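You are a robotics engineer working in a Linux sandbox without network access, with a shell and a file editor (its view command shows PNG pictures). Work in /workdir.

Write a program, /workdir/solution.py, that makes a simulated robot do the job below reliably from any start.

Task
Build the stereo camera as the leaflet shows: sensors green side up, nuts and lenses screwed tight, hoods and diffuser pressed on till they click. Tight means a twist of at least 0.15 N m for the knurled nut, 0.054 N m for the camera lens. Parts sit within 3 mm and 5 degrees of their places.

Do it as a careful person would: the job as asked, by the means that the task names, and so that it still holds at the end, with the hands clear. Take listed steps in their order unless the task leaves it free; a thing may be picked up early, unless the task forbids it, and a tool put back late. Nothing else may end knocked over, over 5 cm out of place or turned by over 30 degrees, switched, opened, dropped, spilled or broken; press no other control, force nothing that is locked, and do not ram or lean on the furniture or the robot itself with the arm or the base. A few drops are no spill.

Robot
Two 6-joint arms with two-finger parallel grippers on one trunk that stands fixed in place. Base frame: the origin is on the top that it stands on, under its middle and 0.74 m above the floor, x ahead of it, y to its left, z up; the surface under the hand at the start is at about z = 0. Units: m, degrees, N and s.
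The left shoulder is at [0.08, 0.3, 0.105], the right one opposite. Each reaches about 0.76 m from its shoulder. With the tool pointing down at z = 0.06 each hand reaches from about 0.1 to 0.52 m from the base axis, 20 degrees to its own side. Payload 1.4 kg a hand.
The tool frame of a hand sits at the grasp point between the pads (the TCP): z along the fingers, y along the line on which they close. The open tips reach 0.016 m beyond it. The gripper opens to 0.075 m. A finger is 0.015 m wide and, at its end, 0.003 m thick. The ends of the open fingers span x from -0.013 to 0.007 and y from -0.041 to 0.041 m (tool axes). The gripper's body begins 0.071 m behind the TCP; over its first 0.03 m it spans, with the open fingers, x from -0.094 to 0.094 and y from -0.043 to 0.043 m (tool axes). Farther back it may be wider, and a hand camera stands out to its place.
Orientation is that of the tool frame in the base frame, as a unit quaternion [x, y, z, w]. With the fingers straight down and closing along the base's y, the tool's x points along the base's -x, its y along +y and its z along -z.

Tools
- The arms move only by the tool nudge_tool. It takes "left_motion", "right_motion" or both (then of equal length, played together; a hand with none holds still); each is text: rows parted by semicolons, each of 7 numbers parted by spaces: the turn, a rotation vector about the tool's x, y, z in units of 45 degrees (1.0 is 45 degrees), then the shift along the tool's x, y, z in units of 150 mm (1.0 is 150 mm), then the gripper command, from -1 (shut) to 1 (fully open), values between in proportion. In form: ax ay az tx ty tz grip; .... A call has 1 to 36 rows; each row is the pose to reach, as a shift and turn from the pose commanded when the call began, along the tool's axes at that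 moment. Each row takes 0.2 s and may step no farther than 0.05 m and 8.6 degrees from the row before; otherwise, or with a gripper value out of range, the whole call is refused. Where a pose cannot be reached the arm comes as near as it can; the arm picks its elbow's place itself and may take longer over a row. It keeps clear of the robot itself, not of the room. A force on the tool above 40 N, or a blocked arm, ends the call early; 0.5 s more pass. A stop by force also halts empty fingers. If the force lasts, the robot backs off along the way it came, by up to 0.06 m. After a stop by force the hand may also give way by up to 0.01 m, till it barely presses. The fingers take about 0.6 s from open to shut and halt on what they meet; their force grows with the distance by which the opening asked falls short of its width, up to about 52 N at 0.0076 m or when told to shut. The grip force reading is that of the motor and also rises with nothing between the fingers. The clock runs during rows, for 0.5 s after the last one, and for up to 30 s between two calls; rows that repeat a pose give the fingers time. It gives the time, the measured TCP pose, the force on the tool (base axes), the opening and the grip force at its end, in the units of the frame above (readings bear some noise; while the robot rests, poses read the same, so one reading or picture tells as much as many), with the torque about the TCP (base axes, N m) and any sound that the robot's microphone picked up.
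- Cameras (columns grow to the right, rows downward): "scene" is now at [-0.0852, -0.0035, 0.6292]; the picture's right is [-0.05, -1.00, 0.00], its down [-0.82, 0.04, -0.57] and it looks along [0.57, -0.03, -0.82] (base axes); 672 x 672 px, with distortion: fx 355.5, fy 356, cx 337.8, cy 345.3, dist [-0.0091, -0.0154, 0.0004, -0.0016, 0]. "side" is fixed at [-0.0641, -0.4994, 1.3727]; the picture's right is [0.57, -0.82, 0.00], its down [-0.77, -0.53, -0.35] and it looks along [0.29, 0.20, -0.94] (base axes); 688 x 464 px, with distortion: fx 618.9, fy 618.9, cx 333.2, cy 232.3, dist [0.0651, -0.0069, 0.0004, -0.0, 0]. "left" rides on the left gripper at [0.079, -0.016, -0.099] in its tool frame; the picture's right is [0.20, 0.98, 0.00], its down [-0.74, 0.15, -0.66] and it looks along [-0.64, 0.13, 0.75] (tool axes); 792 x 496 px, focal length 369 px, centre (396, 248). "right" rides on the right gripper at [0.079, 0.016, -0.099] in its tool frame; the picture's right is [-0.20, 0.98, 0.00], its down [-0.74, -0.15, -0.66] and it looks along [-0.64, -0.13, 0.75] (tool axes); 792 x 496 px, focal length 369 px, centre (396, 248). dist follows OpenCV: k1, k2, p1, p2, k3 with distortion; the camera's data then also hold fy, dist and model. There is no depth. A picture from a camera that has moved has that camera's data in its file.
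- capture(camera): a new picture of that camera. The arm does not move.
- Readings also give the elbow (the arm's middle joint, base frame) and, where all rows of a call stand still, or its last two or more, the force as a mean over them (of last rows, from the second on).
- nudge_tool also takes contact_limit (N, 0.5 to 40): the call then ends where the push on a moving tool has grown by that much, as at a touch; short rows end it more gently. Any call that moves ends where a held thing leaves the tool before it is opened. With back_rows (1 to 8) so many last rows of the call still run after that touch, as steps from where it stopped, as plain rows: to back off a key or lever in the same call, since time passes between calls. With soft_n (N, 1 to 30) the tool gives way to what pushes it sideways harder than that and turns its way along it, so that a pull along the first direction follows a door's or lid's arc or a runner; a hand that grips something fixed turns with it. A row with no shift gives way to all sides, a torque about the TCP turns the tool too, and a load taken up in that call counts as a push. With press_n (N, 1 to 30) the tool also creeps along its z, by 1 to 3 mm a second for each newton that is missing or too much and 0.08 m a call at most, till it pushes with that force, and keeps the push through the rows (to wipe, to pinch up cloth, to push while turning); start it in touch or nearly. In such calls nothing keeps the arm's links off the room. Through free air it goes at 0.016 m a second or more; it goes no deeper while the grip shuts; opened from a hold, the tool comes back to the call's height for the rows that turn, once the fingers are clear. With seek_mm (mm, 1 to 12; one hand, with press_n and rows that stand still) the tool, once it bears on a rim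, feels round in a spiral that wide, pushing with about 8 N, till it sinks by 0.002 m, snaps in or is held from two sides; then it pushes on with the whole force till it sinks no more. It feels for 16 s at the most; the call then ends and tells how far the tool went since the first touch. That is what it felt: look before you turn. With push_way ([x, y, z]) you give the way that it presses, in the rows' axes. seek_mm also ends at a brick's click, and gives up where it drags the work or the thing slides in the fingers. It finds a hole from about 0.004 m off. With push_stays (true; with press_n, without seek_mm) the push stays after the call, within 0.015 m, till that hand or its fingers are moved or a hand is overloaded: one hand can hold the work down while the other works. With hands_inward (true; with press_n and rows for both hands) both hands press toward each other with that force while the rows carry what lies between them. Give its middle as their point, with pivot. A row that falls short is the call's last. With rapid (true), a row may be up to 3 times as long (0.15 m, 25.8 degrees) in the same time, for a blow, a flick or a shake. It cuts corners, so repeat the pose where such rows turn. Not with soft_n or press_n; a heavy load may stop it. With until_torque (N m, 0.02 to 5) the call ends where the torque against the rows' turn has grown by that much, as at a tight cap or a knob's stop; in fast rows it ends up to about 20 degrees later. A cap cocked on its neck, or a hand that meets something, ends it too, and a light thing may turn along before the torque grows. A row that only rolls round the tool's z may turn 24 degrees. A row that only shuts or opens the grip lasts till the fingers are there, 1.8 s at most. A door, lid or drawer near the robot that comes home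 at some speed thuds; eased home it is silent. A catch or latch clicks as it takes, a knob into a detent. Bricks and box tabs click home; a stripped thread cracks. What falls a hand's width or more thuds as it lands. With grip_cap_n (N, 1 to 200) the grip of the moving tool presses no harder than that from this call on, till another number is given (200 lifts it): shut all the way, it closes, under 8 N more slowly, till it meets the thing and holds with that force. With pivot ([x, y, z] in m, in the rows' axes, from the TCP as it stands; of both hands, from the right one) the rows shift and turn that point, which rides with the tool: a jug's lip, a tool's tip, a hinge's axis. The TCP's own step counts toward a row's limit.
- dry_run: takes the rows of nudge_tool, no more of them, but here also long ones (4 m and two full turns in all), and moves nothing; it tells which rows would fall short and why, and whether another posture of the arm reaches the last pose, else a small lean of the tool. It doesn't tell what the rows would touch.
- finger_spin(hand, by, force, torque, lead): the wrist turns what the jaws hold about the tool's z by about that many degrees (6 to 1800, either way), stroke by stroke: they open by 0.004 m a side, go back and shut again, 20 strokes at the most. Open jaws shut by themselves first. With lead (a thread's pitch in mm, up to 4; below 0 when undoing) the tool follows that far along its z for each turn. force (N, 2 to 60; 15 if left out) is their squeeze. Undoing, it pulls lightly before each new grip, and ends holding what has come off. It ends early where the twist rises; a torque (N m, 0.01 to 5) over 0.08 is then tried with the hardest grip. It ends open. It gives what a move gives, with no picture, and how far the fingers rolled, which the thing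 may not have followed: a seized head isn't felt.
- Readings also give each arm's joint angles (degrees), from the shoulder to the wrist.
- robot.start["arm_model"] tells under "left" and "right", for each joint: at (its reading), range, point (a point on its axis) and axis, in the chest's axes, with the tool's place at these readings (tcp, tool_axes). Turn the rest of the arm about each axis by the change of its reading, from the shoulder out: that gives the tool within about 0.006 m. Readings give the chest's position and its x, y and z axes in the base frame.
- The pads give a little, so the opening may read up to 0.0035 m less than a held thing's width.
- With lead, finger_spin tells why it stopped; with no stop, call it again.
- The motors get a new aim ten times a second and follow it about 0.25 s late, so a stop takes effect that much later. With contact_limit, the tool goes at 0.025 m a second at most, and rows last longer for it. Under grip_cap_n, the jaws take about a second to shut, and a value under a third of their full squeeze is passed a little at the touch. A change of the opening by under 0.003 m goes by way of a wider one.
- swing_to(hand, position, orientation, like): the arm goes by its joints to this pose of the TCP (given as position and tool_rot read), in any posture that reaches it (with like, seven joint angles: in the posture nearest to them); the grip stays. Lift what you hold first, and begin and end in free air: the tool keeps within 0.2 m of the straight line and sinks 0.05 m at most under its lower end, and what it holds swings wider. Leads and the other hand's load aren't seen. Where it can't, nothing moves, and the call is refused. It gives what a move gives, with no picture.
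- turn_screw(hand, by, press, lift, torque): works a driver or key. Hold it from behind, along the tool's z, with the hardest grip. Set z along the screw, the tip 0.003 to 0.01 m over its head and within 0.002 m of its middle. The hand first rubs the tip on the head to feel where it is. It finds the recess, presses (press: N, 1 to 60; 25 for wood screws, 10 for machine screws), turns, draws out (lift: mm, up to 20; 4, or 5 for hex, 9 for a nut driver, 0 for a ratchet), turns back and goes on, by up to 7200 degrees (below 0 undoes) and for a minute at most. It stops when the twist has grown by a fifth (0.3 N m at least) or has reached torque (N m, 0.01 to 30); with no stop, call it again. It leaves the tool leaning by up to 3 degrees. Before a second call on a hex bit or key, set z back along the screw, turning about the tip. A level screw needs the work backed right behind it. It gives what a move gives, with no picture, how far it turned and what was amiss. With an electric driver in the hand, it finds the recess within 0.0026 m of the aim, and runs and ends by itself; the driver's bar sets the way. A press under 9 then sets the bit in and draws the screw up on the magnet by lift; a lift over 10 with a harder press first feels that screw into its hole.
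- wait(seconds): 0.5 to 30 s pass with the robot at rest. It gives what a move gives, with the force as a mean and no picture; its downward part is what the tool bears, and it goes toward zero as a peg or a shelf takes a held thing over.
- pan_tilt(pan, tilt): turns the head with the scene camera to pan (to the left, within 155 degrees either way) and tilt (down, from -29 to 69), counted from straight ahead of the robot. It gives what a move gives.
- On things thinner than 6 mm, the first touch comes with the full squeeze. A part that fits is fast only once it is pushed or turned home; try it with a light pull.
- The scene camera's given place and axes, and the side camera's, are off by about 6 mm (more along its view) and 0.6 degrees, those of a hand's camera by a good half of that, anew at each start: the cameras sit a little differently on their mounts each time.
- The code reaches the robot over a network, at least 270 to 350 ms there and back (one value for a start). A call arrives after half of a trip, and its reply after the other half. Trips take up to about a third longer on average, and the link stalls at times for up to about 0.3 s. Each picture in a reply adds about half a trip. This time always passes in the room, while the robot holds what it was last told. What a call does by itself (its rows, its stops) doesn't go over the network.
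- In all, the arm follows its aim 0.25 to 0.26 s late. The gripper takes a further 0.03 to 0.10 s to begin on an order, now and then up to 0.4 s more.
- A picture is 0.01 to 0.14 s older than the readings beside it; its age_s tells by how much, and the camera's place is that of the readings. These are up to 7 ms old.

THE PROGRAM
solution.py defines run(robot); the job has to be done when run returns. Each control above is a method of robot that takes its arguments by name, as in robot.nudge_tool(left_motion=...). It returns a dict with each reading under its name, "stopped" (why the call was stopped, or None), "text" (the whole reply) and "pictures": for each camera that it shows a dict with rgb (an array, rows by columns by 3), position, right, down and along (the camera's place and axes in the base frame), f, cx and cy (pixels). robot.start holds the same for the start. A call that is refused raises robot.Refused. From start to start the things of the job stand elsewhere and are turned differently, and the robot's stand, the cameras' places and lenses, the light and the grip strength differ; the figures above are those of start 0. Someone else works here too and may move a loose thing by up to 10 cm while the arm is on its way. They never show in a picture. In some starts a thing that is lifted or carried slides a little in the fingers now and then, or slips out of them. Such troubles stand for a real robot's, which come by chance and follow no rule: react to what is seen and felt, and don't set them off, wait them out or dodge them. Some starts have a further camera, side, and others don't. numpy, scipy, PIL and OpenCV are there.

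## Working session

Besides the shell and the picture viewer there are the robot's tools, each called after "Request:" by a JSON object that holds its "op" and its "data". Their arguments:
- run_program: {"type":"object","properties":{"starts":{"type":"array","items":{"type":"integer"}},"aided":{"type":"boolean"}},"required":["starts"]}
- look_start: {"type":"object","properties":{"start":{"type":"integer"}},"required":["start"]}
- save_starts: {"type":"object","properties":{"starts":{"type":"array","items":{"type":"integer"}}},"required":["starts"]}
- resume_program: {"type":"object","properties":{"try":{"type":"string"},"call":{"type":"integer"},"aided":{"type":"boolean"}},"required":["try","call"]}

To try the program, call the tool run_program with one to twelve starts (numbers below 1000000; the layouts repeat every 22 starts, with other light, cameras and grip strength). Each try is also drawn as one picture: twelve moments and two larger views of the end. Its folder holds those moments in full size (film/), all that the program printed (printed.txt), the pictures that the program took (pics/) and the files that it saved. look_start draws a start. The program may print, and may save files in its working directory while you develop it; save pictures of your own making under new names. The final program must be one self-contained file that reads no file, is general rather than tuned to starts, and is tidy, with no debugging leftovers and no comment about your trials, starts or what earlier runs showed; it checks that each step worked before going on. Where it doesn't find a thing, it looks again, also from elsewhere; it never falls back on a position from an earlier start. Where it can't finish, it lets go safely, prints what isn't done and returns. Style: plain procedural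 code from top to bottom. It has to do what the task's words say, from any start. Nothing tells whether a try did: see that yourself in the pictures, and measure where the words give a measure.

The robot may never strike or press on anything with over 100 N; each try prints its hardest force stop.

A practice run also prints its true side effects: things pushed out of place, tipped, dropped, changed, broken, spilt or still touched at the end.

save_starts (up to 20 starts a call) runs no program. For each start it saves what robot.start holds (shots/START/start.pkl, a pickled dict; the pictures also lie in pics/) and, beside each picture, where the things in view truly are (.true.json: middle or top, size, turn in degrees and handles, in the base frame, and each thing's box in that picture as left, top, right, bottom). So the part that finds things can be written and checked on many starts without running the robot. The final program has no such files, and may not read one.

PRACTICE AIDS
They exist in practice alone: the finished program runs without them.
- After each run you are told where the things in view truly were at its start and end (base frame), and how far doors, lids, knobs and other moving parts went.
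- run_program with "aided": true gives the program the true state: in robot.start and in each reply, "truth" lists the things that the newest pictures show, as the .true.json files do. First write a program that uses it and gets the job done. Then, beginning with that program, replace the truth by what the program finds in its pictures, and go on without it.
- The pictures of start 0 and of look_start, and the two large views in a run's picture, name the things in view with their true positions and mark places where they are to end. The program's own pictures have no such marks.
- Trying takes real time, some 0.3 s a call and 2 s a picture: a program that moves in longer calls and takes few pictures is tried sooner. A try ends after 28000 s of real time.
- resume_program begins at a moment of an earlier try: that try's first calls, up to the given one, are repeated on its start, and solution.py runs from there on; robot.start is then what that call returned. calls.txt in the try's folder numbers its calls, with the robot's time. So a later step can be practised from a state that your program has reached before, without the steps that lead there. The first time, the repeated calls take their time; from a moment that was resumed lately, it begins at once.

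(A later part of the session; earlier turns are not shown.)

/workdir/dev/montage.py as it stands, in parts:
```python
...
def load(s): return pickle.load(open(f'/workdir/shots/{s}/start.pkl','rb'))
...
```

View /workdir/view/m0.png

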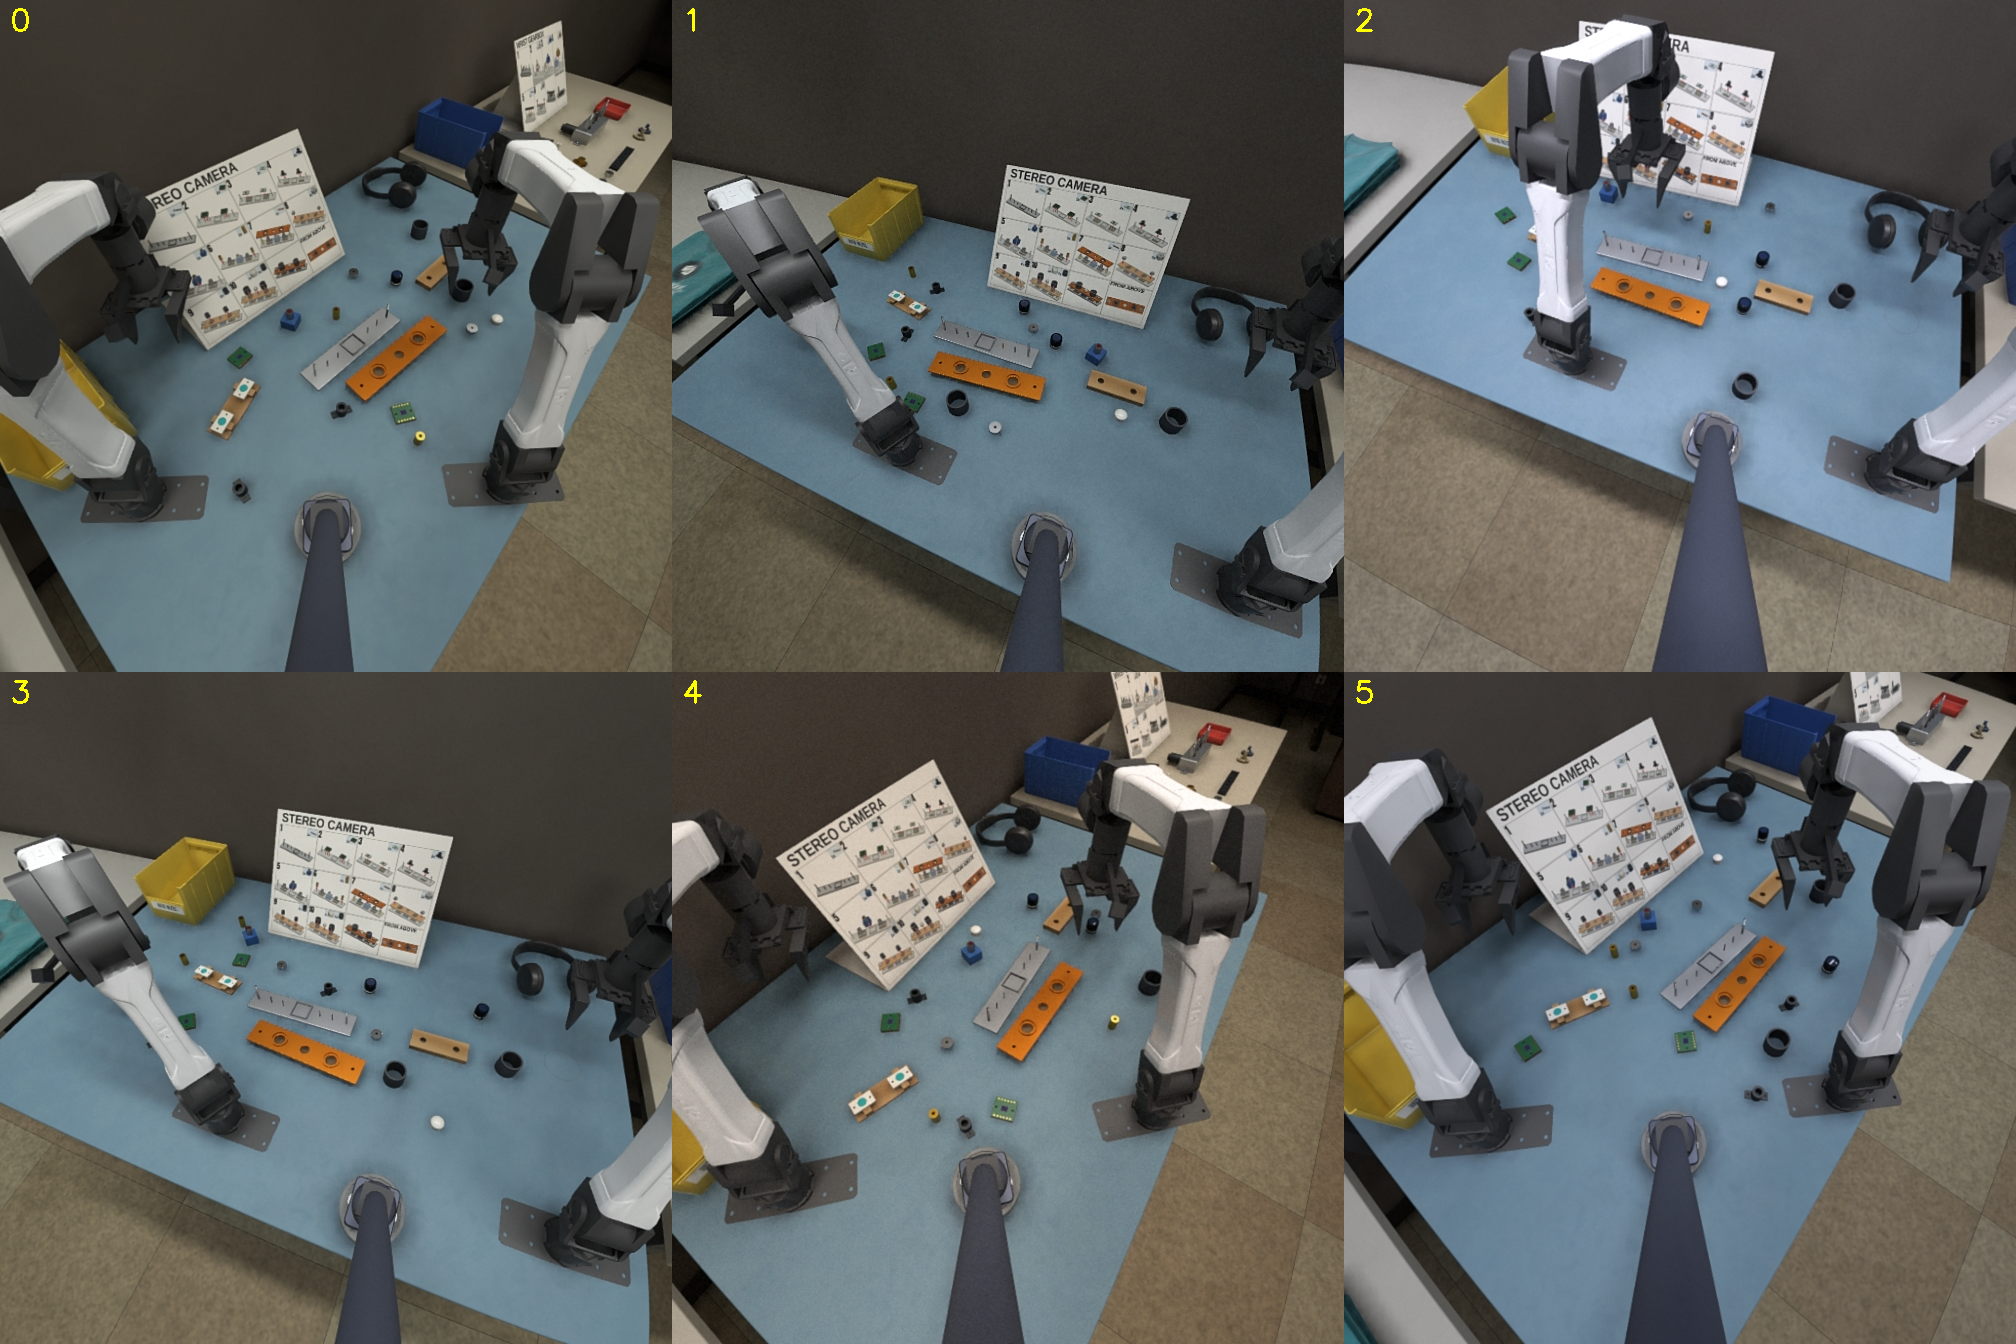

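View /workdir/view/m6.png

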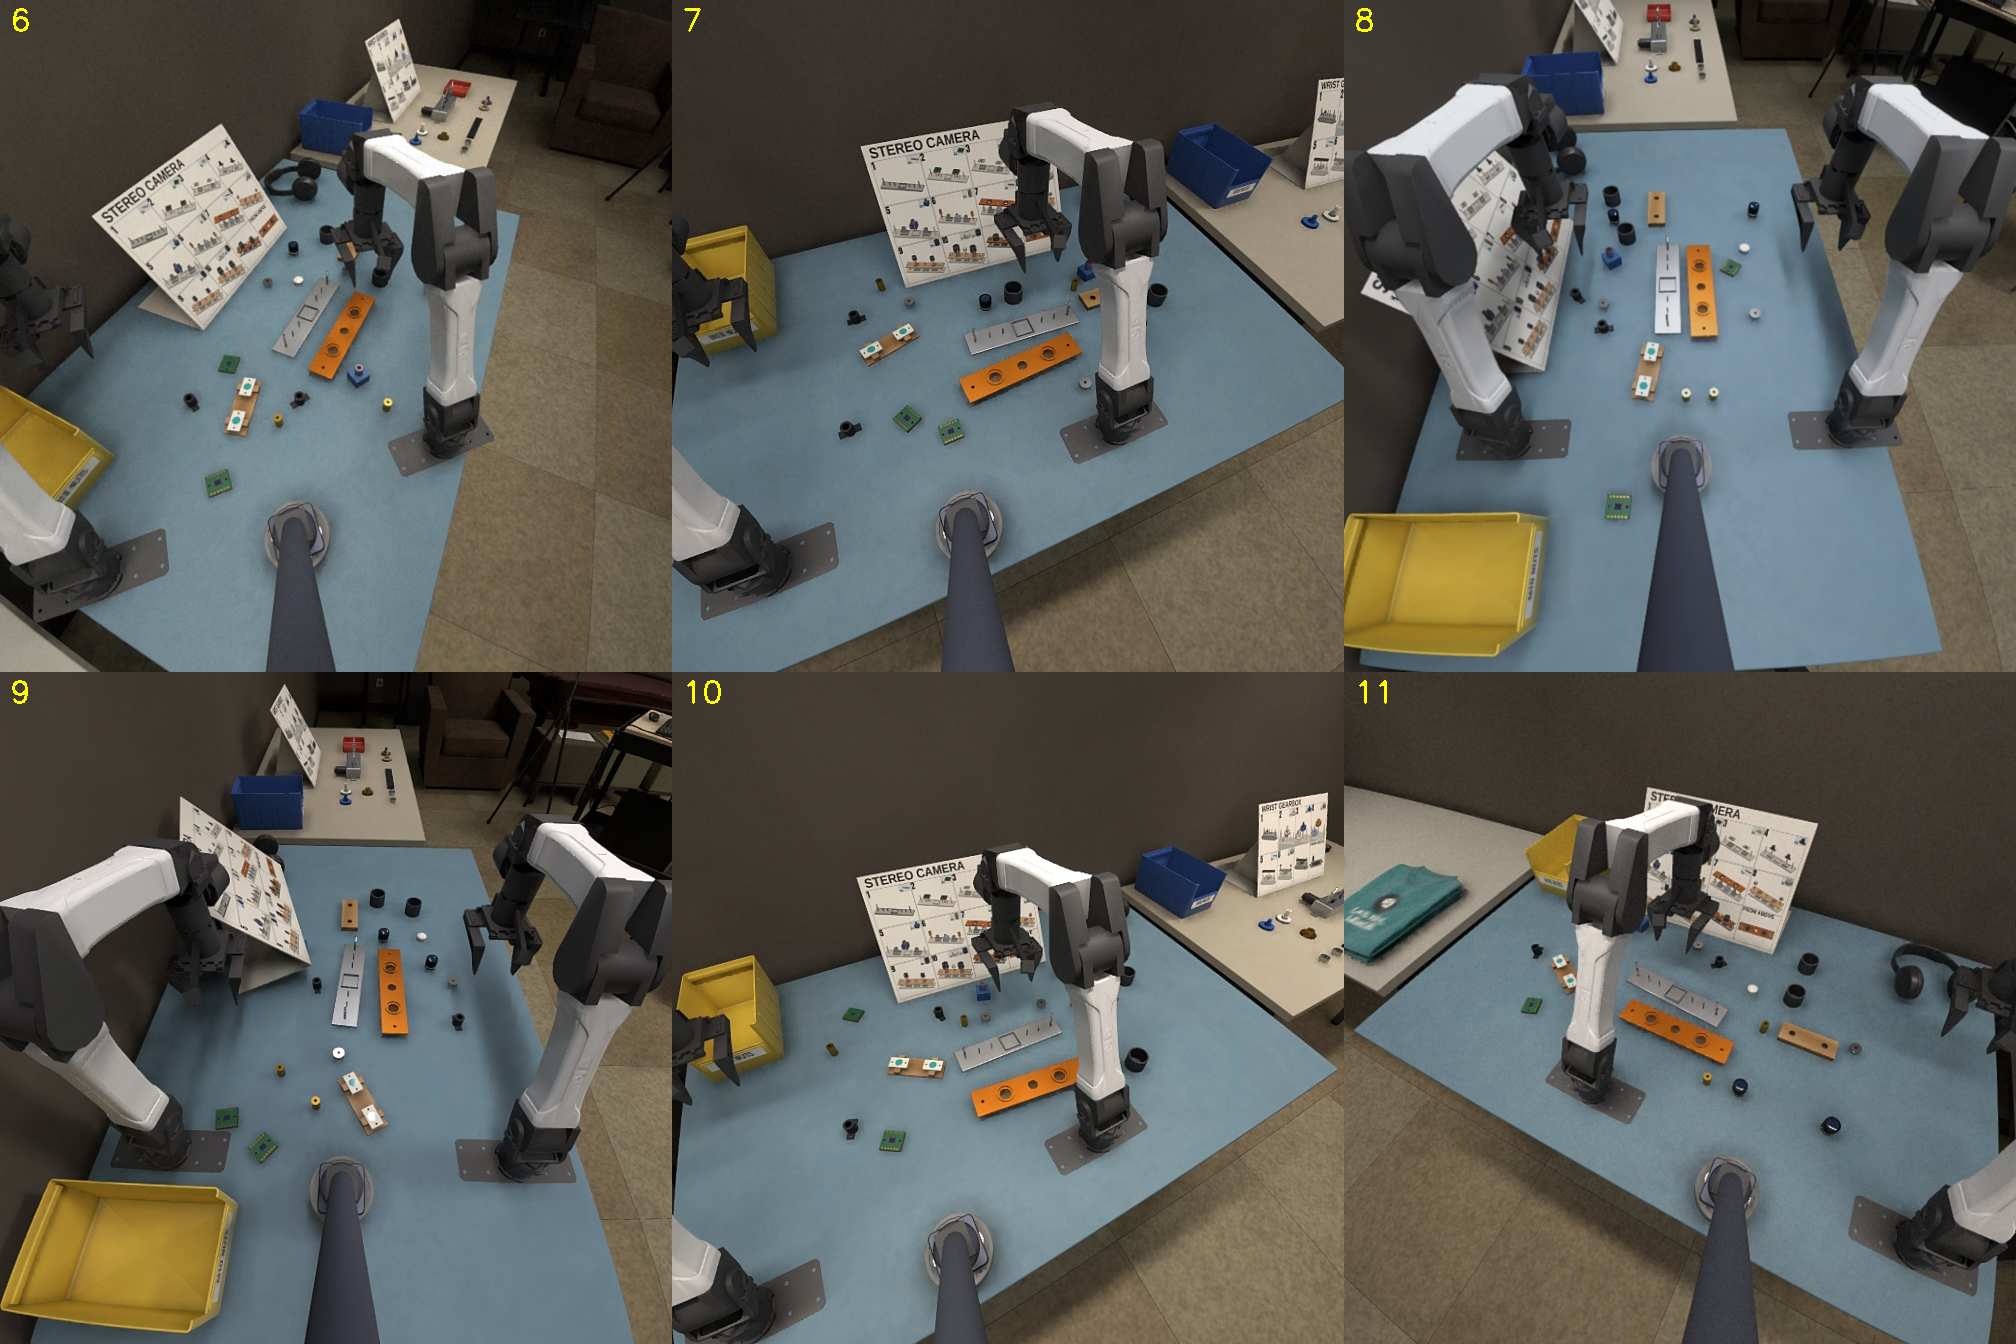

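```bash
cd /workdir; cat > dev/truth.py <<'E'
import json,glob,pickle,numpy as np
def things(s):
    out={}
    for f in glob.glob(f'/workdir/shots/{s}/pics/*.true.json'):
        for t in json.load(open(f))['things']:
            out[(t['name'],tuple(t['centre']))]=t
    return list(out.values())
if __name__=='__main__':
  for s in range(0,26):
    T=things(s); d=pickle.load(open(f'/workdir/shots/{s}/start.pkl','rb'))
    bp=[t for t in T if t['name']=='camera back plate'][0]
    fp=[t for t in T if t['name']=='orange front plate'][0]
    print(s,len(T),'back',bp['centre'][:2],bp['yaw'],'front',fp['centre'][:2],fp['yaw'],'side' in d['pictures'],d['left_position'],d['right_position'],d['head pan, tilt'])
  names={}
  for s in range(40):
    for t in things(s): names.setdefault(t['name'],set()).add((tuple(t['size']),tuple(t['foot_top_z']),t['tilt']))
  for k,v in names.items(): print(k,v)
E
python3 dev/truth.py
```

```text
0 16 back [0.351, -0.063] 132.0 front [0.316, -0.155] -50.0 True [0.3071, 0.2968, 0.1183] [0.397, -0.2968, 0.1218] [-2.7, 55.5]
1 16 back [0.35, 0.262] -90.0 front [0.264, 0.219] -84.0 True [0.188, 0.6283, 0.1188] [0.394, -0.297, 0.125] [22.0, 52.2]
2 16 back [0.341, 0.253] -87.0 front [0.239, 0.215] -91.0 True [0.3987, 0.2965, 0.1161] [0.3955, -0.2963, 0.1228] [20.2, 65.2]
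3 16 back [0.334, 0.262] -90.0 front [0.236, 0.212] -95.0 True [0.1895, 0.6271, 0.1162] [0.3968, -0.2965, 0.122] [19.8, 53.6]
4 16 back [0.38, -0.124] -40.0 front [0.301, -0.166] -45.0 True [0.396, 0.2968, 0.1165] [0.3967, -0.2965, 0.122] [-11.9, 57.3]
5 16 back [0.357, -0.112] -48.0 front [0.301, -0.166] -45.0 True [0.3968, 0.297, 0.1226] [0.3942, -0.2966, 0.1255] [-6.2, 61.3]
6 16 back [0.445, -0.163] -45.0 front [0.359, -0.22] -46.0 True [0.3957, 0.2967, 0.1295] [0.3969, -0.2965, 0.1242] [-21.1, 53.9]
7 16 back [0.33, -0.231] -92.0 front [0.237, -0.19] -85.0 True [0.3969, 0.2963, 0.119] [0.3969, -0.297, 0.122] [-22.4, 55.9]
8 16 back [0.395, 0.019] 179.0 front [0.38, -0.055] 0.0 True [0.3854, 0.221, 0.1385] [0.3969, -0.2966, 0.1218] [-2.2, 61.7]
9 16 back [0.453, -0.009] -5.0 front [0.43, -0.105] 0.0 True [0.2976, 0.2431, 0.13] [0.3973, -0.2969, 0.1254] [2.5, 54.7]
10 16 back [0.327, -0.248] -91.0 front [0.201, -0.238] -96.0 True [0.3963, 0.2964, 0.116] [0.3966, -0.2968, 0.1216] [-27.5, 49.1]
11 16 back [0.334, 0.259] -96.0 front [0.242, 0.213] -91.0 True [0.3977, 0.2968, 0.1048] [0.3959, -0.2966, 0.1221] [26.1, 55.5]
12 16 back [0.337, -0.09] -43.0 front [0.291, -0.178] -40.0 True [0.3047, 0.2968, 0.1202] [0.3955, -0.2971, 0.1226] [-11.8, 55.3]
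13 16 back [0.376, 0.136] -93.0 front [0.276, 0.133] -87.0 True [0.3952, 0.2962, 0.1169] [0.3964, -0.2965, 0.1216] [9.2, 54.7]
14 16 back [0.314, 0.055] -134.0 front [0.27, 0.124] -136.0 True [0.397, 0.2968, 0.1067] [0.2974, -0.2433, 0.1274] [9.6, 60.1]
15 16 back [0.347, 0.211] -84.0 front [0.245, 0.22] -90.0 True [0.3984, 0.2963, 0.1167] [0.3961, -0.2965, 0.1222] [19.1, 59.8]
16 16 back [0.312, 0.277] -93.0 front [0.193, 0.23] -97.0 True [0.1584, 0.5367, 0.1247] [0.398, -0.2967, 0.1214] [27.3, 55.7]
17 16 back [0.355, -0.085] -46.0 front [0.268, -0.121] -39.0 True [0.3968, 0.2965, 0.1183] [0.3926, -0.2966, 0.1242] [-6.2, 59.8]
18 16 back [0.335, 0.114] -90.0 front [0.253, 0.111] -92.0 True [0.3962, 0.2969, 0.1171] [0.3966, -0.2965, 0.1221] [9.0, 62.3]
19 16 back [0.389, -0.137] -50.0 front [0.301, -0.166] -45.0 True [0.3051, 0.2963, 0.1257] [0.3973, -0.2969, 0.1221] [-4.5, 53.0]
20 16 back [0.332, -0.224] -84.0 front [0.23, -0.22] -92.0 True [0.3959, 0.2966, 0.1169] [0.3971, -0.2971, 0.1219] [-24.4, 62.2]
21 16 back [0.346, 0.257] -93.0 front [0.245, 0.231] -90.0 True [0.1897, 0.627, 0.1161] [0.3969, -0.2969, 0.1223] [23.1, 54.8]
22 16 back [0.351, -0.063] 132.0 front [0.316, -0.155] -50.0 True [0.307, 0.2969, 0.1185] [0.3972, -0.2969, 0.122] [-15.5, 53.8]
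23 16 back [0.35, 0.262] -90.0 front [0.264, 0.219] -84.0 True [0.1882, 0.6284, 0.1187] [0.3936, -0.2969, 0.1248] [18.2, 50.3]
24 16 back [0.341, 0.253] -87.0 front [0.239, 0.215] -91.0 True [0.3988, 0.2966, 0.1162] [0.3953, -0.2965, 0.1228] [23.1, 57.8]
25 16 back [0.334, 0.262] -90.0 front [0.236, 0.212] -95.0 True [0.1894, 0.6271, 0.1166] [0.3968, -0.2967, 0.1222] [20.6, 56.4]
camera back plate {((0.252, 0.056, 0.054), (0.0, 0.054), 0)}
sensor board {((0.04, 0.036, 0.008), (0.0, 0.008), 0)}
light filter {((0.04, 0.024, 0.004), (0.014, 0.018), 0)}
lens holder {((0.04, 0.021, 0.024), (0.0, 0.024), 0)}
brass spacer {((0.016, 0.016, 0.029), (0.0, 0.029), 0)}
blue projector {((0.034, 0.034, 0.046), (0.0, 0.046), 0)}
orange front plate {((0.252, 0.056, 0.009), (0.014, 0.023), 0)}
knurled nut {((0.024, 0.024, 0.015), (0.0, 0.015), 0)}
camera lens {((0.028, 0.028, 0.033), (0.0, 0.033), 0)}
lens hood {((0.043, 0.043, 0.036), (0.0, 0.036), 0)}
```

View /workdir/view/m12.png

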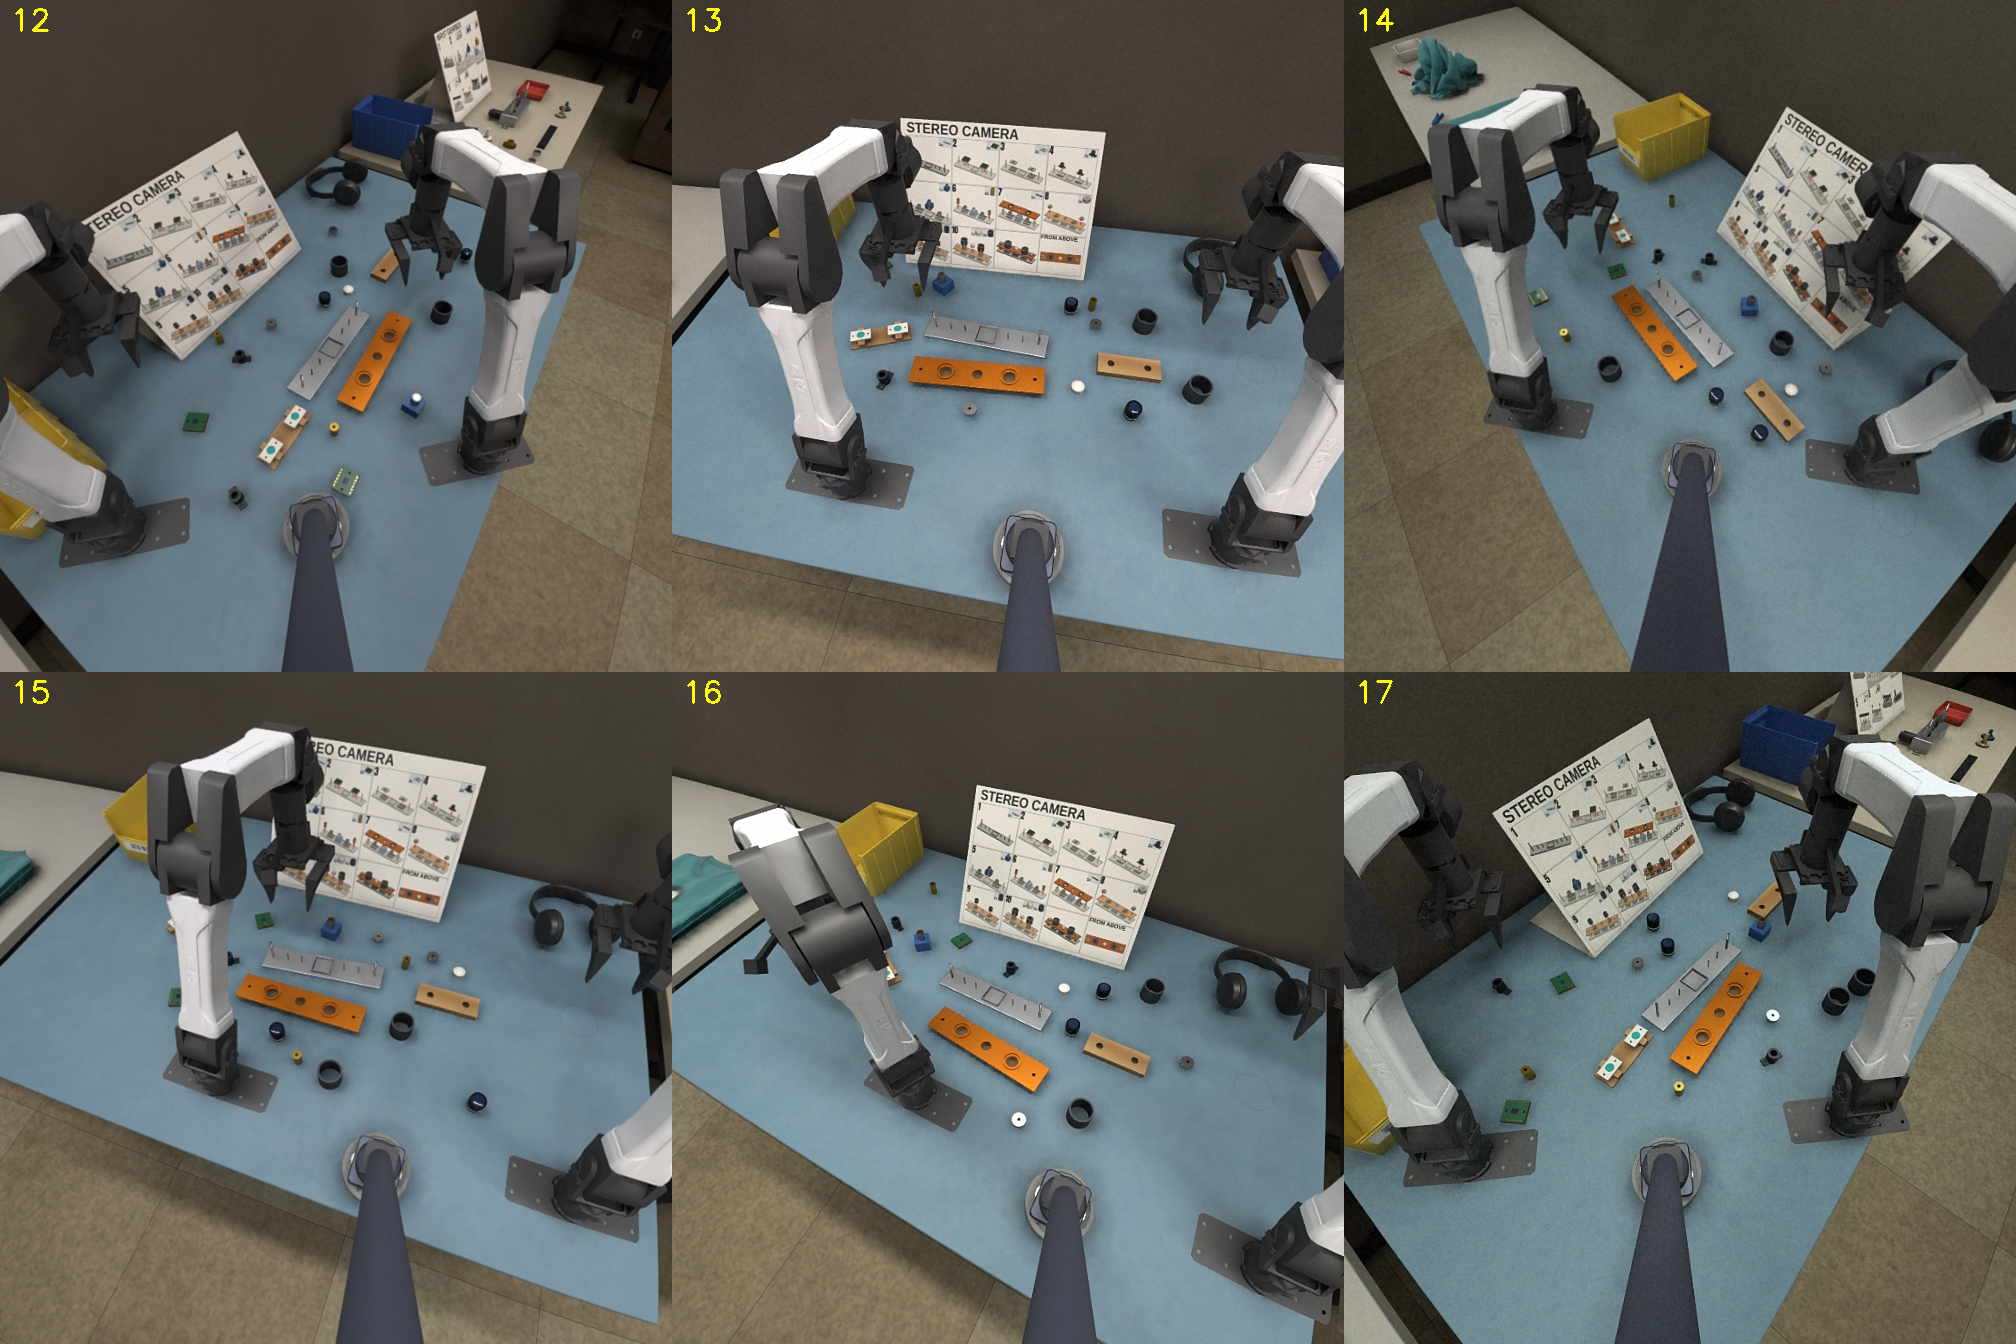

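```bash
cd /workdir; python3 - <<'E'
import sys; sys.path.insert(0,'dev')
from truth import *
for s in range(22):
    T=things(s)
    print(s,' | '.join(f"{t['name'].split()[-1][:5]} {t['centre'][0]:.2f},{t['centre'][1]:.2f}" for t in sorted(T,key=lambda t:t['name'])))
import pickle
print([ 'side' in pickle.load(open(f'/workdir/shots/{s}/start.pkl','rb'))['pictures'] for s in range(40)])
E
```

```text
0 proje 0.42,0.07 | space 0.14,-0.17 | space 0.43,-0.03 | plate 0.35,-0.06 | lens 0.59,-0.47 | lens 0.53,-0.18 | nut 0.56,-0.08 | nut 0.38,-0.33 | holde 0.07,0.14 | holde 0.20,-0.03 | hood 0.49,-0.33 | filte 0.18,0.19 | filte 0.25,0.15 | plate 0.32,-0.15 | board 0.19,-0.15 | board 0.33,0.17
1 proje 0.41,0.01 | space 0.50,0.56 | space 0.17,0.40 | plate 0.35,0.26 | lens 0.48,0.21 | lens 0.41,0.11 | nut 0.16,0.15 | nut 0.43,0.17 | holde 0.30,0.45 | holde 0.47,0.46 | hood 0.18,0.24 | filte 0.40,0.54 | filte 0.38,0.47 | plate 0.26,0.22 | board 0.23,0.49 | board 0.15,0.34
2 proje 0.48,0.43 | space 0.47,0.16 | space 0.48,0.59 | plate 0.34,0.25 | lens 0.41,0.02 | lens 0.28,0.02 | nut 0.59,0.04 | nut 0.49,0.22 | holde 0.43,0.51 | holde 0.11,0.42 | hood 0.39,-0.17 | filte 0.31,0.52 | filte 0.30,0.45 | plate 0.24,0.21 | board 0.22,0.53 | board 0.33,0.63
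3 proje 0.51,0.49 | space 0.38,0.61 | space 0.56,0.54 | plate 0.33,0.26 | lens 0.45,0.13 | lens 0.46,-0.12 | nut 0.45,0.37 | nut 0.33,0.08 | holde 0.16,0.53 | holde 0.41,0.23 | hood 0.24,0.02 | filte 0.36,0.54 | filte 0.35,0.46 | plate 0.24,0.21 | board 0.22,0.49 | board 0.44,0.48
4 proje 0.47,-0.05 | space 0.12,0.07 | space 0.24,-0.29 | plate 0.38,-0.12 | lens 0.61,-0.22 | lens 0.50,-0.34 | nut 0.26,0.03 | nut 0.55,-0.37 | holde 0.10,0.02 | holde 0.39,0.08 | hood 0.31,-0.40 | filte 0.17,0.19 | filte 0.21,0.12 | plate 0.30,-0.17 | board 0.34,0.14 | board 0.12,-0.05
5 proje 0.48,0.01 | space 0.41,0.09 | space 0.30,0.05 | plate 0.36,-0.11 | lens 0.32,-0.35 | lens 0.75,-0.31 | nut 0.52,-0.10 | nut 0.42,0.04 | holde 0.07,-0.15 | holde 0.24,-0.25 | hood 0.53,-0.40 | filte 0.27,0.20 | filte 0.29,0.13 | plate 0.30,-0.17 | board 0.20,0.25 | board 0.18,-0.04
6 proje 0.24,-0.20 | space 0.20,-0.02 | space 0.16,-0.23 | plate 0.45,-0.16 | lens 0.41,-0.48 | lens 0.68,-0.20 | nut 0.58,-0.10 | nut 0.55,-0.30 | holde 0.31,0.13 | holde 0.23,-0.08 | hood 0.70,-0.30 | filte 0.23,0.05 | filte 0.29,0.01 | plate 0.36,-0.22 | board 0.37,0.04 | board 0.13,0.10
7 proje 0.42,-0.44 | space 0.40,-0.39 | space 0.57,0.03 | plate 0.33,-0.23 | lens 0.42,-0.18 | lens 0.23,-0.46 | nut 0.49,-0.02 | nut 0.16,-0.29 | holde 0.24,0.15 | holde 0.49,0.10 | hood 0.29,-0.55 | filte 0.39,0.08 | filte 0.41,0.01 | plate 0.24,-0.19 | board 0.16,-0.02 | board 0.22,0.05
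8 proje 0.47,0.15 | space 0.13,-0.01 | space 0.13,-0.06 | plate 0.40,0.02 | lens 0.61,0.15 | lens 0.62,-0.20 | nut 0.31,-0.17 | nut 0.35,0.16 | holde 0.37,0.22 | holde 0.29,0.16 | hood 0.55,0.12 | filte 0.15,0.07 | filte 0.22,0.05 | plate 0.38,-0.06 | board -0.06,0.10 | board 0.45,-0.13
9 proje 0.55,0.12 | space 0.15,0.05 | space 0.21,0.12 | plate 0.45,-0.01 | lens 0.51,-0.21 | lens 0.60,-0.09 | nut 0.26,0.01 | nut 0.46,-0.25 | holde 0.44,0.07 | holde 0.35,-0.25 | hood 0.73,-0.18 | filte 0.12,-0.05 | filte 0.19,-0.02 | plate 0.43,-0.10 | board 0.12,0.21 | board 0.07,0.14
10 proje 0.49,-0.26 | space 0.48,0.12 | space 0.43,-0.18 | plate 0.33,-0.25 | lens 0.47,-0.48 | lens 0.29,-0.44 | nut 0.42,-0.23 | nut 0.40,-0.37 | holde 0.28,0.11 | holde 0.48,-0.13 | hood 0.38,-0.62 | filte 0.38,-0.01 | filte 0.34,-0.07 | plate 0.20,-0.24 | board 0.22,0.05 | board 0.57,0.06
11 proje 0.50,0.45 | space 0.33,0.04 | space 0.17,0.11 | plate 0.33,0.26 | lens 0.18,-0.13 | lens 0.18,0.04 | nut 0.50,0.28 | nut 0.37,-0.14 | holde 0.47,0.21 | holde 0.30,0.64 | hood 0.55,0.00 | filte 0.29,0.56 | filte 0.25,0.50 | plate 0.24,0.21 | board 0.16,0.54 | board 0.20,0.40
12 proje 0.17,-0.22 | space 0.15,-0.06 | space 0.41,0.14 | plate 0.34,-0.09 | lens 0.47,-0.10 | lens 0.54,-0.48 | nut 0.43,0.03 | nut 0.72,-0.17 | holde 0.35,0.10 | holde 0.08,0.12 | hood 0.37,-0.35 | filte 0.14,0.06 | filte 0.19,0.01 | plate 0.29,-0.18 | board 0.06,-0.06 | board 0.23,0.19
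13 proje 0.49,0.26 | space 0.47,0.31 | space 0.49,-0.07 | plate 0.38,0.14 | lens 0.47,-0.03 | lens 0.25,-0.15 | nut 0.21,0.13 | nut 0.44,-0.08 | holde 0.24,0.31 | holde 0.31,0.52 | hood 0.31,-0.27 | hood 0.46,-0.18 | filte 0.33,0.39 | filte 0.36,0.32 | plate 0.28,0.13 | board 0.54,0.42
14 proje 0.36,-0.08 | space 0.23,0.30 | space 0.68,0.15 | plate 0.31,0.06 | lens 0.08,-0.11 | lens 0.14,-0.03 | nut 0.24,-0.24 | nut 0.44,0.05 | holde 0.48,0.15 | holde 0.49,0.03 | hood 0.28,-0.15 | filte 0.59,0.30 | filte 0.53,0.25 | plate 0.27,0.12 | board 0.32,0.40 | board 0.42,0.24
15 proje 0.44,0.23 | space 0.13,0.18 | space 0.41,0.05 | plate 0.35,0.21 | lens 0.17,0.23 | lens 0.15,-0.13 | nut 0.46,0.12 | nut 0.44,0.00 | holde 0.43,0.60 | holde 0.30,0.40 | hood 0.12,0.12 | filte 0.35,0.55 | filte 0.32,0.49 | plate 0.24,0.22 | board 0.43,0.38 | board 0.18,0.46
16 proje 0.37,0.50 | space 0.17,0.49 | space 0.56,0.59 | plate 0.31,0.28 | lens 0.31,0.10 | lens 0.42,0.07 | nut 0.09,0.11 | nut 0.34,-0.13 | holde 0.40,0.28 | holde 0.40,0.60 | hood 0.15,0.02 | filte 0.29,0.58 | filte 0.25,0.52 | plate 0.19,0.23 | board 0.23,0.67 | board 0.43,0.43
17 proje 0.47,-0.24 | space 0.19,0.22 | space 0.13,-0.03 | plate 0.35,-0.09 | lens 0.51,-0.01 | lens 0.44,-0.04 | nut 0.41,0.02 | nut 0.26,-0.22 | holde 0.38,0.29 | holde 0.17,-0.20 | hood 0.31,-0.41 | filte 0.18,0.08 | filte 0.24,0.04 | plate 0.27,-0.12 | board 0.38,0.18 | board 0.12,0.24
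18 proje 0.41,0.25 | space 0.10,0.12 | space 0.14,-0.00 | plate 0.34,0.11 | lens 0.46,0.00 | lens 0.28,-0.23 | nut 0.27,-0.17 | nut 0.12,-0.07 | holde 0.44,0.52 | holde 0.28,0.27 | hood 0.47,-0.24 | filte 0.43,0.42 | filte 0.40,0.35 | plate 0.25,0.11 | board 0.51,0.38 | board 0.43,0.10
19 proje 0.40,0.04 | space 0.21,-0.04 | space 0.48,0.01 | plate 0.39,-0.14 | lens 0.51,-0.10 | lens 0.56,-0.40 | nut 0.15,-0.10 | nut 0.58,-0.09 | holde 0.16,-0.02 | holde 0.32,0.07 | hood 0.34,-0.30 | filte 0.23,0.22 | filte 0.26,0.15 | plate 0.30,-0.17 | board 0.18,-0.25 | board 0.08,-0.17
20 proje 0.23,0.03 | space 0.46,-0.13 | space 0.44,-0.17 | plate 0.33,-0.22 | lens 0.43,-0.25 | lens 0.11,-0.55 | nut 0.59,0.05 | nut 0.47,-0.07 | holde 0.51,-0.21 | holde 0.32,0.10 | hood 0.22,-0.52 | filte 0.31,0.04 | filte 0.31,-0.04 | plate 0.23,-0.22 | board 0.29,0.19 | board 0.48,0.14
21 proje 0.24,0.05 | space 0.48,0.32 | space 0.28,0.51 | plate 0.35,0.26 | lens 0.22,-0.17 | lens 0.13,-0.07 | nut 0.45,0.37 | nut 0.45,0.26 | holde 0.15,0.54 | holde 0.23,0.54 | hood 0.47,-0.00 | filte 0.43,0.55 | filte 0.41,0.47 | plate 0.24,0.23 | board 0.61,0.50 | board 0.26,0.43
[True, True, True, True, True, True, True, True, True, True, True, True, True, True, True, True, True, True, True, True, True, True, True, True, True, True, True, True, True, True, True, True, True, True, True, True, True, True, True, True]
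```

```bash
cd /workdir; cat > solution.py <<'E'
import numpy as np, os, sys, time, pickle
from scipy.spatial.transform import Rotation as Rot

def pose(r,h): return np.array(r[h+'_position']), Rot.from_quat(r[h+'_tool_rot']).as_matrix()
def down(yaw=0,pitch=0):
    return Rot.from_euler('z',yaw,degrees=True).as_matrix()@Rot.from_euler('y',-pitch,degrees=True).as_matrix()@np.diag([-1.,1,-1])
def run(robot):
    print(os.getcwd(), os.listdir('.'), sys.version, os.cpu_count(), __file__)
    print([m for m in dir(robot) if not m.startswith('_')])
    r=robot.start
    print(r.get('truth'))
    cmd={h:pose(r,h) for h in('left','right')}
    def go(h,p,R,grip=1):
        p0,R0=cmd[h]; p=np.array(p,float)
        d=R0.T@(p-p0); w=Rot.from_matrix(R0.T@R).as_rotvec(degrees=True)
        n=int(max(2,np.ceil(np.linalg.norm(d)/0.03),np.ceil(np.linalg.norm(w)/7)))
        rows=';'.join(' '.join(f'{v:.5f}' for v in [*(w*k/n/45),*(d*k/n/.15),grip]) for k in range(1,n+1))
        t=time.time()
        r=robot.nudge_tool(**{h+'_motion':rows})
        cmd[h]=(p,R)
        print('go',h,p,'real',round(time.time()-t,2),list(r['pictures']), [k for k in r])
        print(r['text'])
        return r
    def cap(c):
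        t=time.time(); r=robot.capture(camera=c); print('cap',round(time.time()-t,2),r['text'],[k for k in r]); return r
    go('left',[0.36,0.25,0.25],down(0,0))
    go('left',[0.45,0.25,0.33],down(0,45))
    cap('left')
    go('left',[0.52,0.25,0.33],down(0,45)); cap('left')
    go('left',[0.52,0.10,0.33],down(0,45)); cap('left')
    go('left',[0.47,0.08,0.22],down(0,45)); cap('left')
    go('left',[0.47,0.25,0.22],down(0,45)); cap('left')
    go('left',[0.36,0.25,0.2],down(0,0))
    go('left',[0.42,0.13,0.10],down(0,0)); cap('left')
    go('left',[0.33,0.13,0.07],down(0,0)); cap('left')
    cap('scene')
E
```

```text
(no output)
```

Request:
{"op": "run_program", "data": {"starts": [13], "aided": true}}

```text
start 13: the program ran to its end; ended at 20 s after 17 calls; force stops 0; side effects: none; picture: runs/003_start13/film.png
truly, at the start (base frame, m): camera back plate middle [0.376, 0.136, 0.027], turned -93.0 degrees; sensor board middle [0.543, 0.423, 0.004], turned 53.0 degrees; light filter middle [0.329, 0.385, 0.016], turned -68.0 degrees; lens holder middle [0.244, 0.306, 0.012], turned -14.0 degrees; brass spacer middle [0.469, 0.31, 0.015], turned 29.0 degrees; light filter middle [0.356, 0.316, 0.016], turned -68.0 degrees; lens holder middle [0.31, 0.518, 0.012], turned -32.0 degrees; brass spacer middle [0.49, -0.074, 0.015], turned 149.0 degrees; blue projector middle [0.495, 0.258, 0.023], turned 61.0 degrees; orange front plate middle [0.276, 0.133, 0.019], turned -87.0 degrees; knurled nut middle [0.207, 0.133, 0.008], turned 87.0 degrees; camera lens middle [0.474, -0.028, 0.017], turned -144.0 degrees; lens hood middle [0.31, -0.272, 0.018], turned -125.0 degrees; knurled nut middle [0.44, -0.083, 0.008], turned 127.0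 degrees; camera lens middle [0.247, -0.153, 0.017], turned -40.0 degrees; lens hood middle [0.457, -0.182, 0.018], turned 127.0 degrees
truly, at the end (base frame, m): camera back plate middle [0.376, 0.136, 0.027], turned -93.0 degrees; sensor board middle [0.543, 0.423, 0.004], turned 53.0 degrees; light filter middle [0.329, 0.385, 0.016], turned -68.0 degrees; lens holder middle [0.244, 0.306, 0.012], turned -14.0 degrees; brass spacer middle [0.469, 0.31, 0.015], turned 29.0 degrees; sensor board middle [0.161, 0.414, 0.004], turned -90.0 degrees; light filter middle [0.356, 0.316, 0.016], turned -68.0 degrees; lens holder middle [0.31, 0.518, 0.012], turned -32.0 degrees; brass spacer middle [0.49, -0.074, 0.015], turned 149.0 degrees; blue projector middle [0.495, 0.258, 0.023], turned 61.0 degrees; orange front plate middle [0.276, 0.133, 0.019], turned -87.0 degrees; knurled nut middle [0.207, 0.133, 0.008], turned 87.0 degrees; camera lens middle [0.474, -0.028, 0.017], turned -144.0 degrees; lens hood middle [0.31, -0.272, 0.018], turned -125.0 degrees; knurled nut middle [0.44, -0.083, 0.008], turned 127.0 degrees; camera lens middle [0.247, -0.153, 0.017], turned -40.0 degrees
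ght_wrist_torque', 'right_opening', 'right_grip_force', 'right_joint angles', 'right_elbow', "left joints allow a turn about the tool's z of", 'chest position', 'chest axes', 'head pan, tilt', 'truth', 'pictures']
time: 16.7
left_position: [0.4392, 0.1721, 0.0166]
left_tool_rot: [0.001, 1.0, 0.005, -0.008]
left_ft_force: [-3.5, 3.5, 2.7]
left_wrist_torque: [-0.12, 0.02, -0.06]
left_opening: 0.0748
left_grip_force: 0.1
left_joint angles: [16.9, 42.4, 0.0, 71.4, 67.3, 90.3, 16.9]
left_elbow: [0.2489, 0.2422, 0.2997]
right_position: [0.3964, -0.2963, 0.1216]
right_tool_rot: [0.0, 1.0, 0.003, -0.014]
right_ft_force: [0.1, 0.1, 0.4]
right_wrist_torque: [0.02, 0.0, -0.01]
right_opening: 0.0751
right_grip_force: 0.1
right_joint angles: [0.4, 26.0, 0.0, 73.6, 82.0, 89.7, 0.4]
right_elbow: [0.196, -0.2989, 0.3421]
left joints allow a turn about the tool's z of: [140.0, -100.0]
chest position: [0.0002, -0.0, 0.1051]
chest axes: [[1.0, 0.0, 0.0], [0.0, 1.0, 0.0], [0.0, 0.0, 1.0]]
head pan, tilt: [9.2, 54.7]
cap 1.04 taken ['stopped', 'text', 'taken', 'truth', 'pictures']
go left [0.33 0.13 0.07] real 1.04 [] ['stopped', 'text', 'time', 'left_position', 'left_tool_rot', 'left_ft_force', 'left_wrist_torque', 'left_opening', 'left_grip_force', 'left_joint angles', 'left_elbow', 'right_position', 'right_tool_rot', 'right_ft_force', 'right_wrist_torque', 'right_opening', 'right_grip_force', 'right_joint angles', 'right_elbow', "left joints allow a turn about the tool's z of", 'chest position', 'chest axes', 'head pan, tilt', 'truth', 'pictures']
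time: 18.7
left_position: [0.4282, 0.1705, 0.0128]
left_tool_rot: [-0.002, 0.989, 0.006, 0.148]
left_ft_force: [6.1, 4.0, 15.2]
left_wrist_torque: [0.37, -0.07, -0.27]
left_opening: 0.0751
left_grip_force: 0.1
left_joint angles: [20.0, 24.3, 0.0, 100.3, 39.6, 96.4, 19.3]
left_elbow: [0.1812, 0.256, 0.346]
right_position: [0.3964, -0.2963, 0.1216]
right_tool_rot: [0.0, 1.0, 0.003, -0.014]
right_ft_force: [-0.8, 0.5, -0.6]
right_wrist_torque: [0.0, 0.01, 0.01]
right_opening: 0.0751
right_grip_force: 0.0
right_joint angles: [0.4, 26.0, 0.0, 73.6, 82.0, 89.7, 0.4]
right_elbow: [0.196, -0.2989, 0.3421]
left joints allow a turn about the tool's z of: [150.0, -100.0]
chest position: [0.0002, -0.0, 0.1051]
chest axes: [[1.0, 0.0, 0.0002], [0.0, 1.0, 0.0001], [-0.0002, -0.0001, 1.0]]
head pan, tilt: [9.2, 54.7]
cap 1.53 taken ['stopped', 'text', 'taken', 'truth', 'pictures']
cap 1.23 taken ['stopped', 'text', 'taken', 'truth', 'pictures']
```

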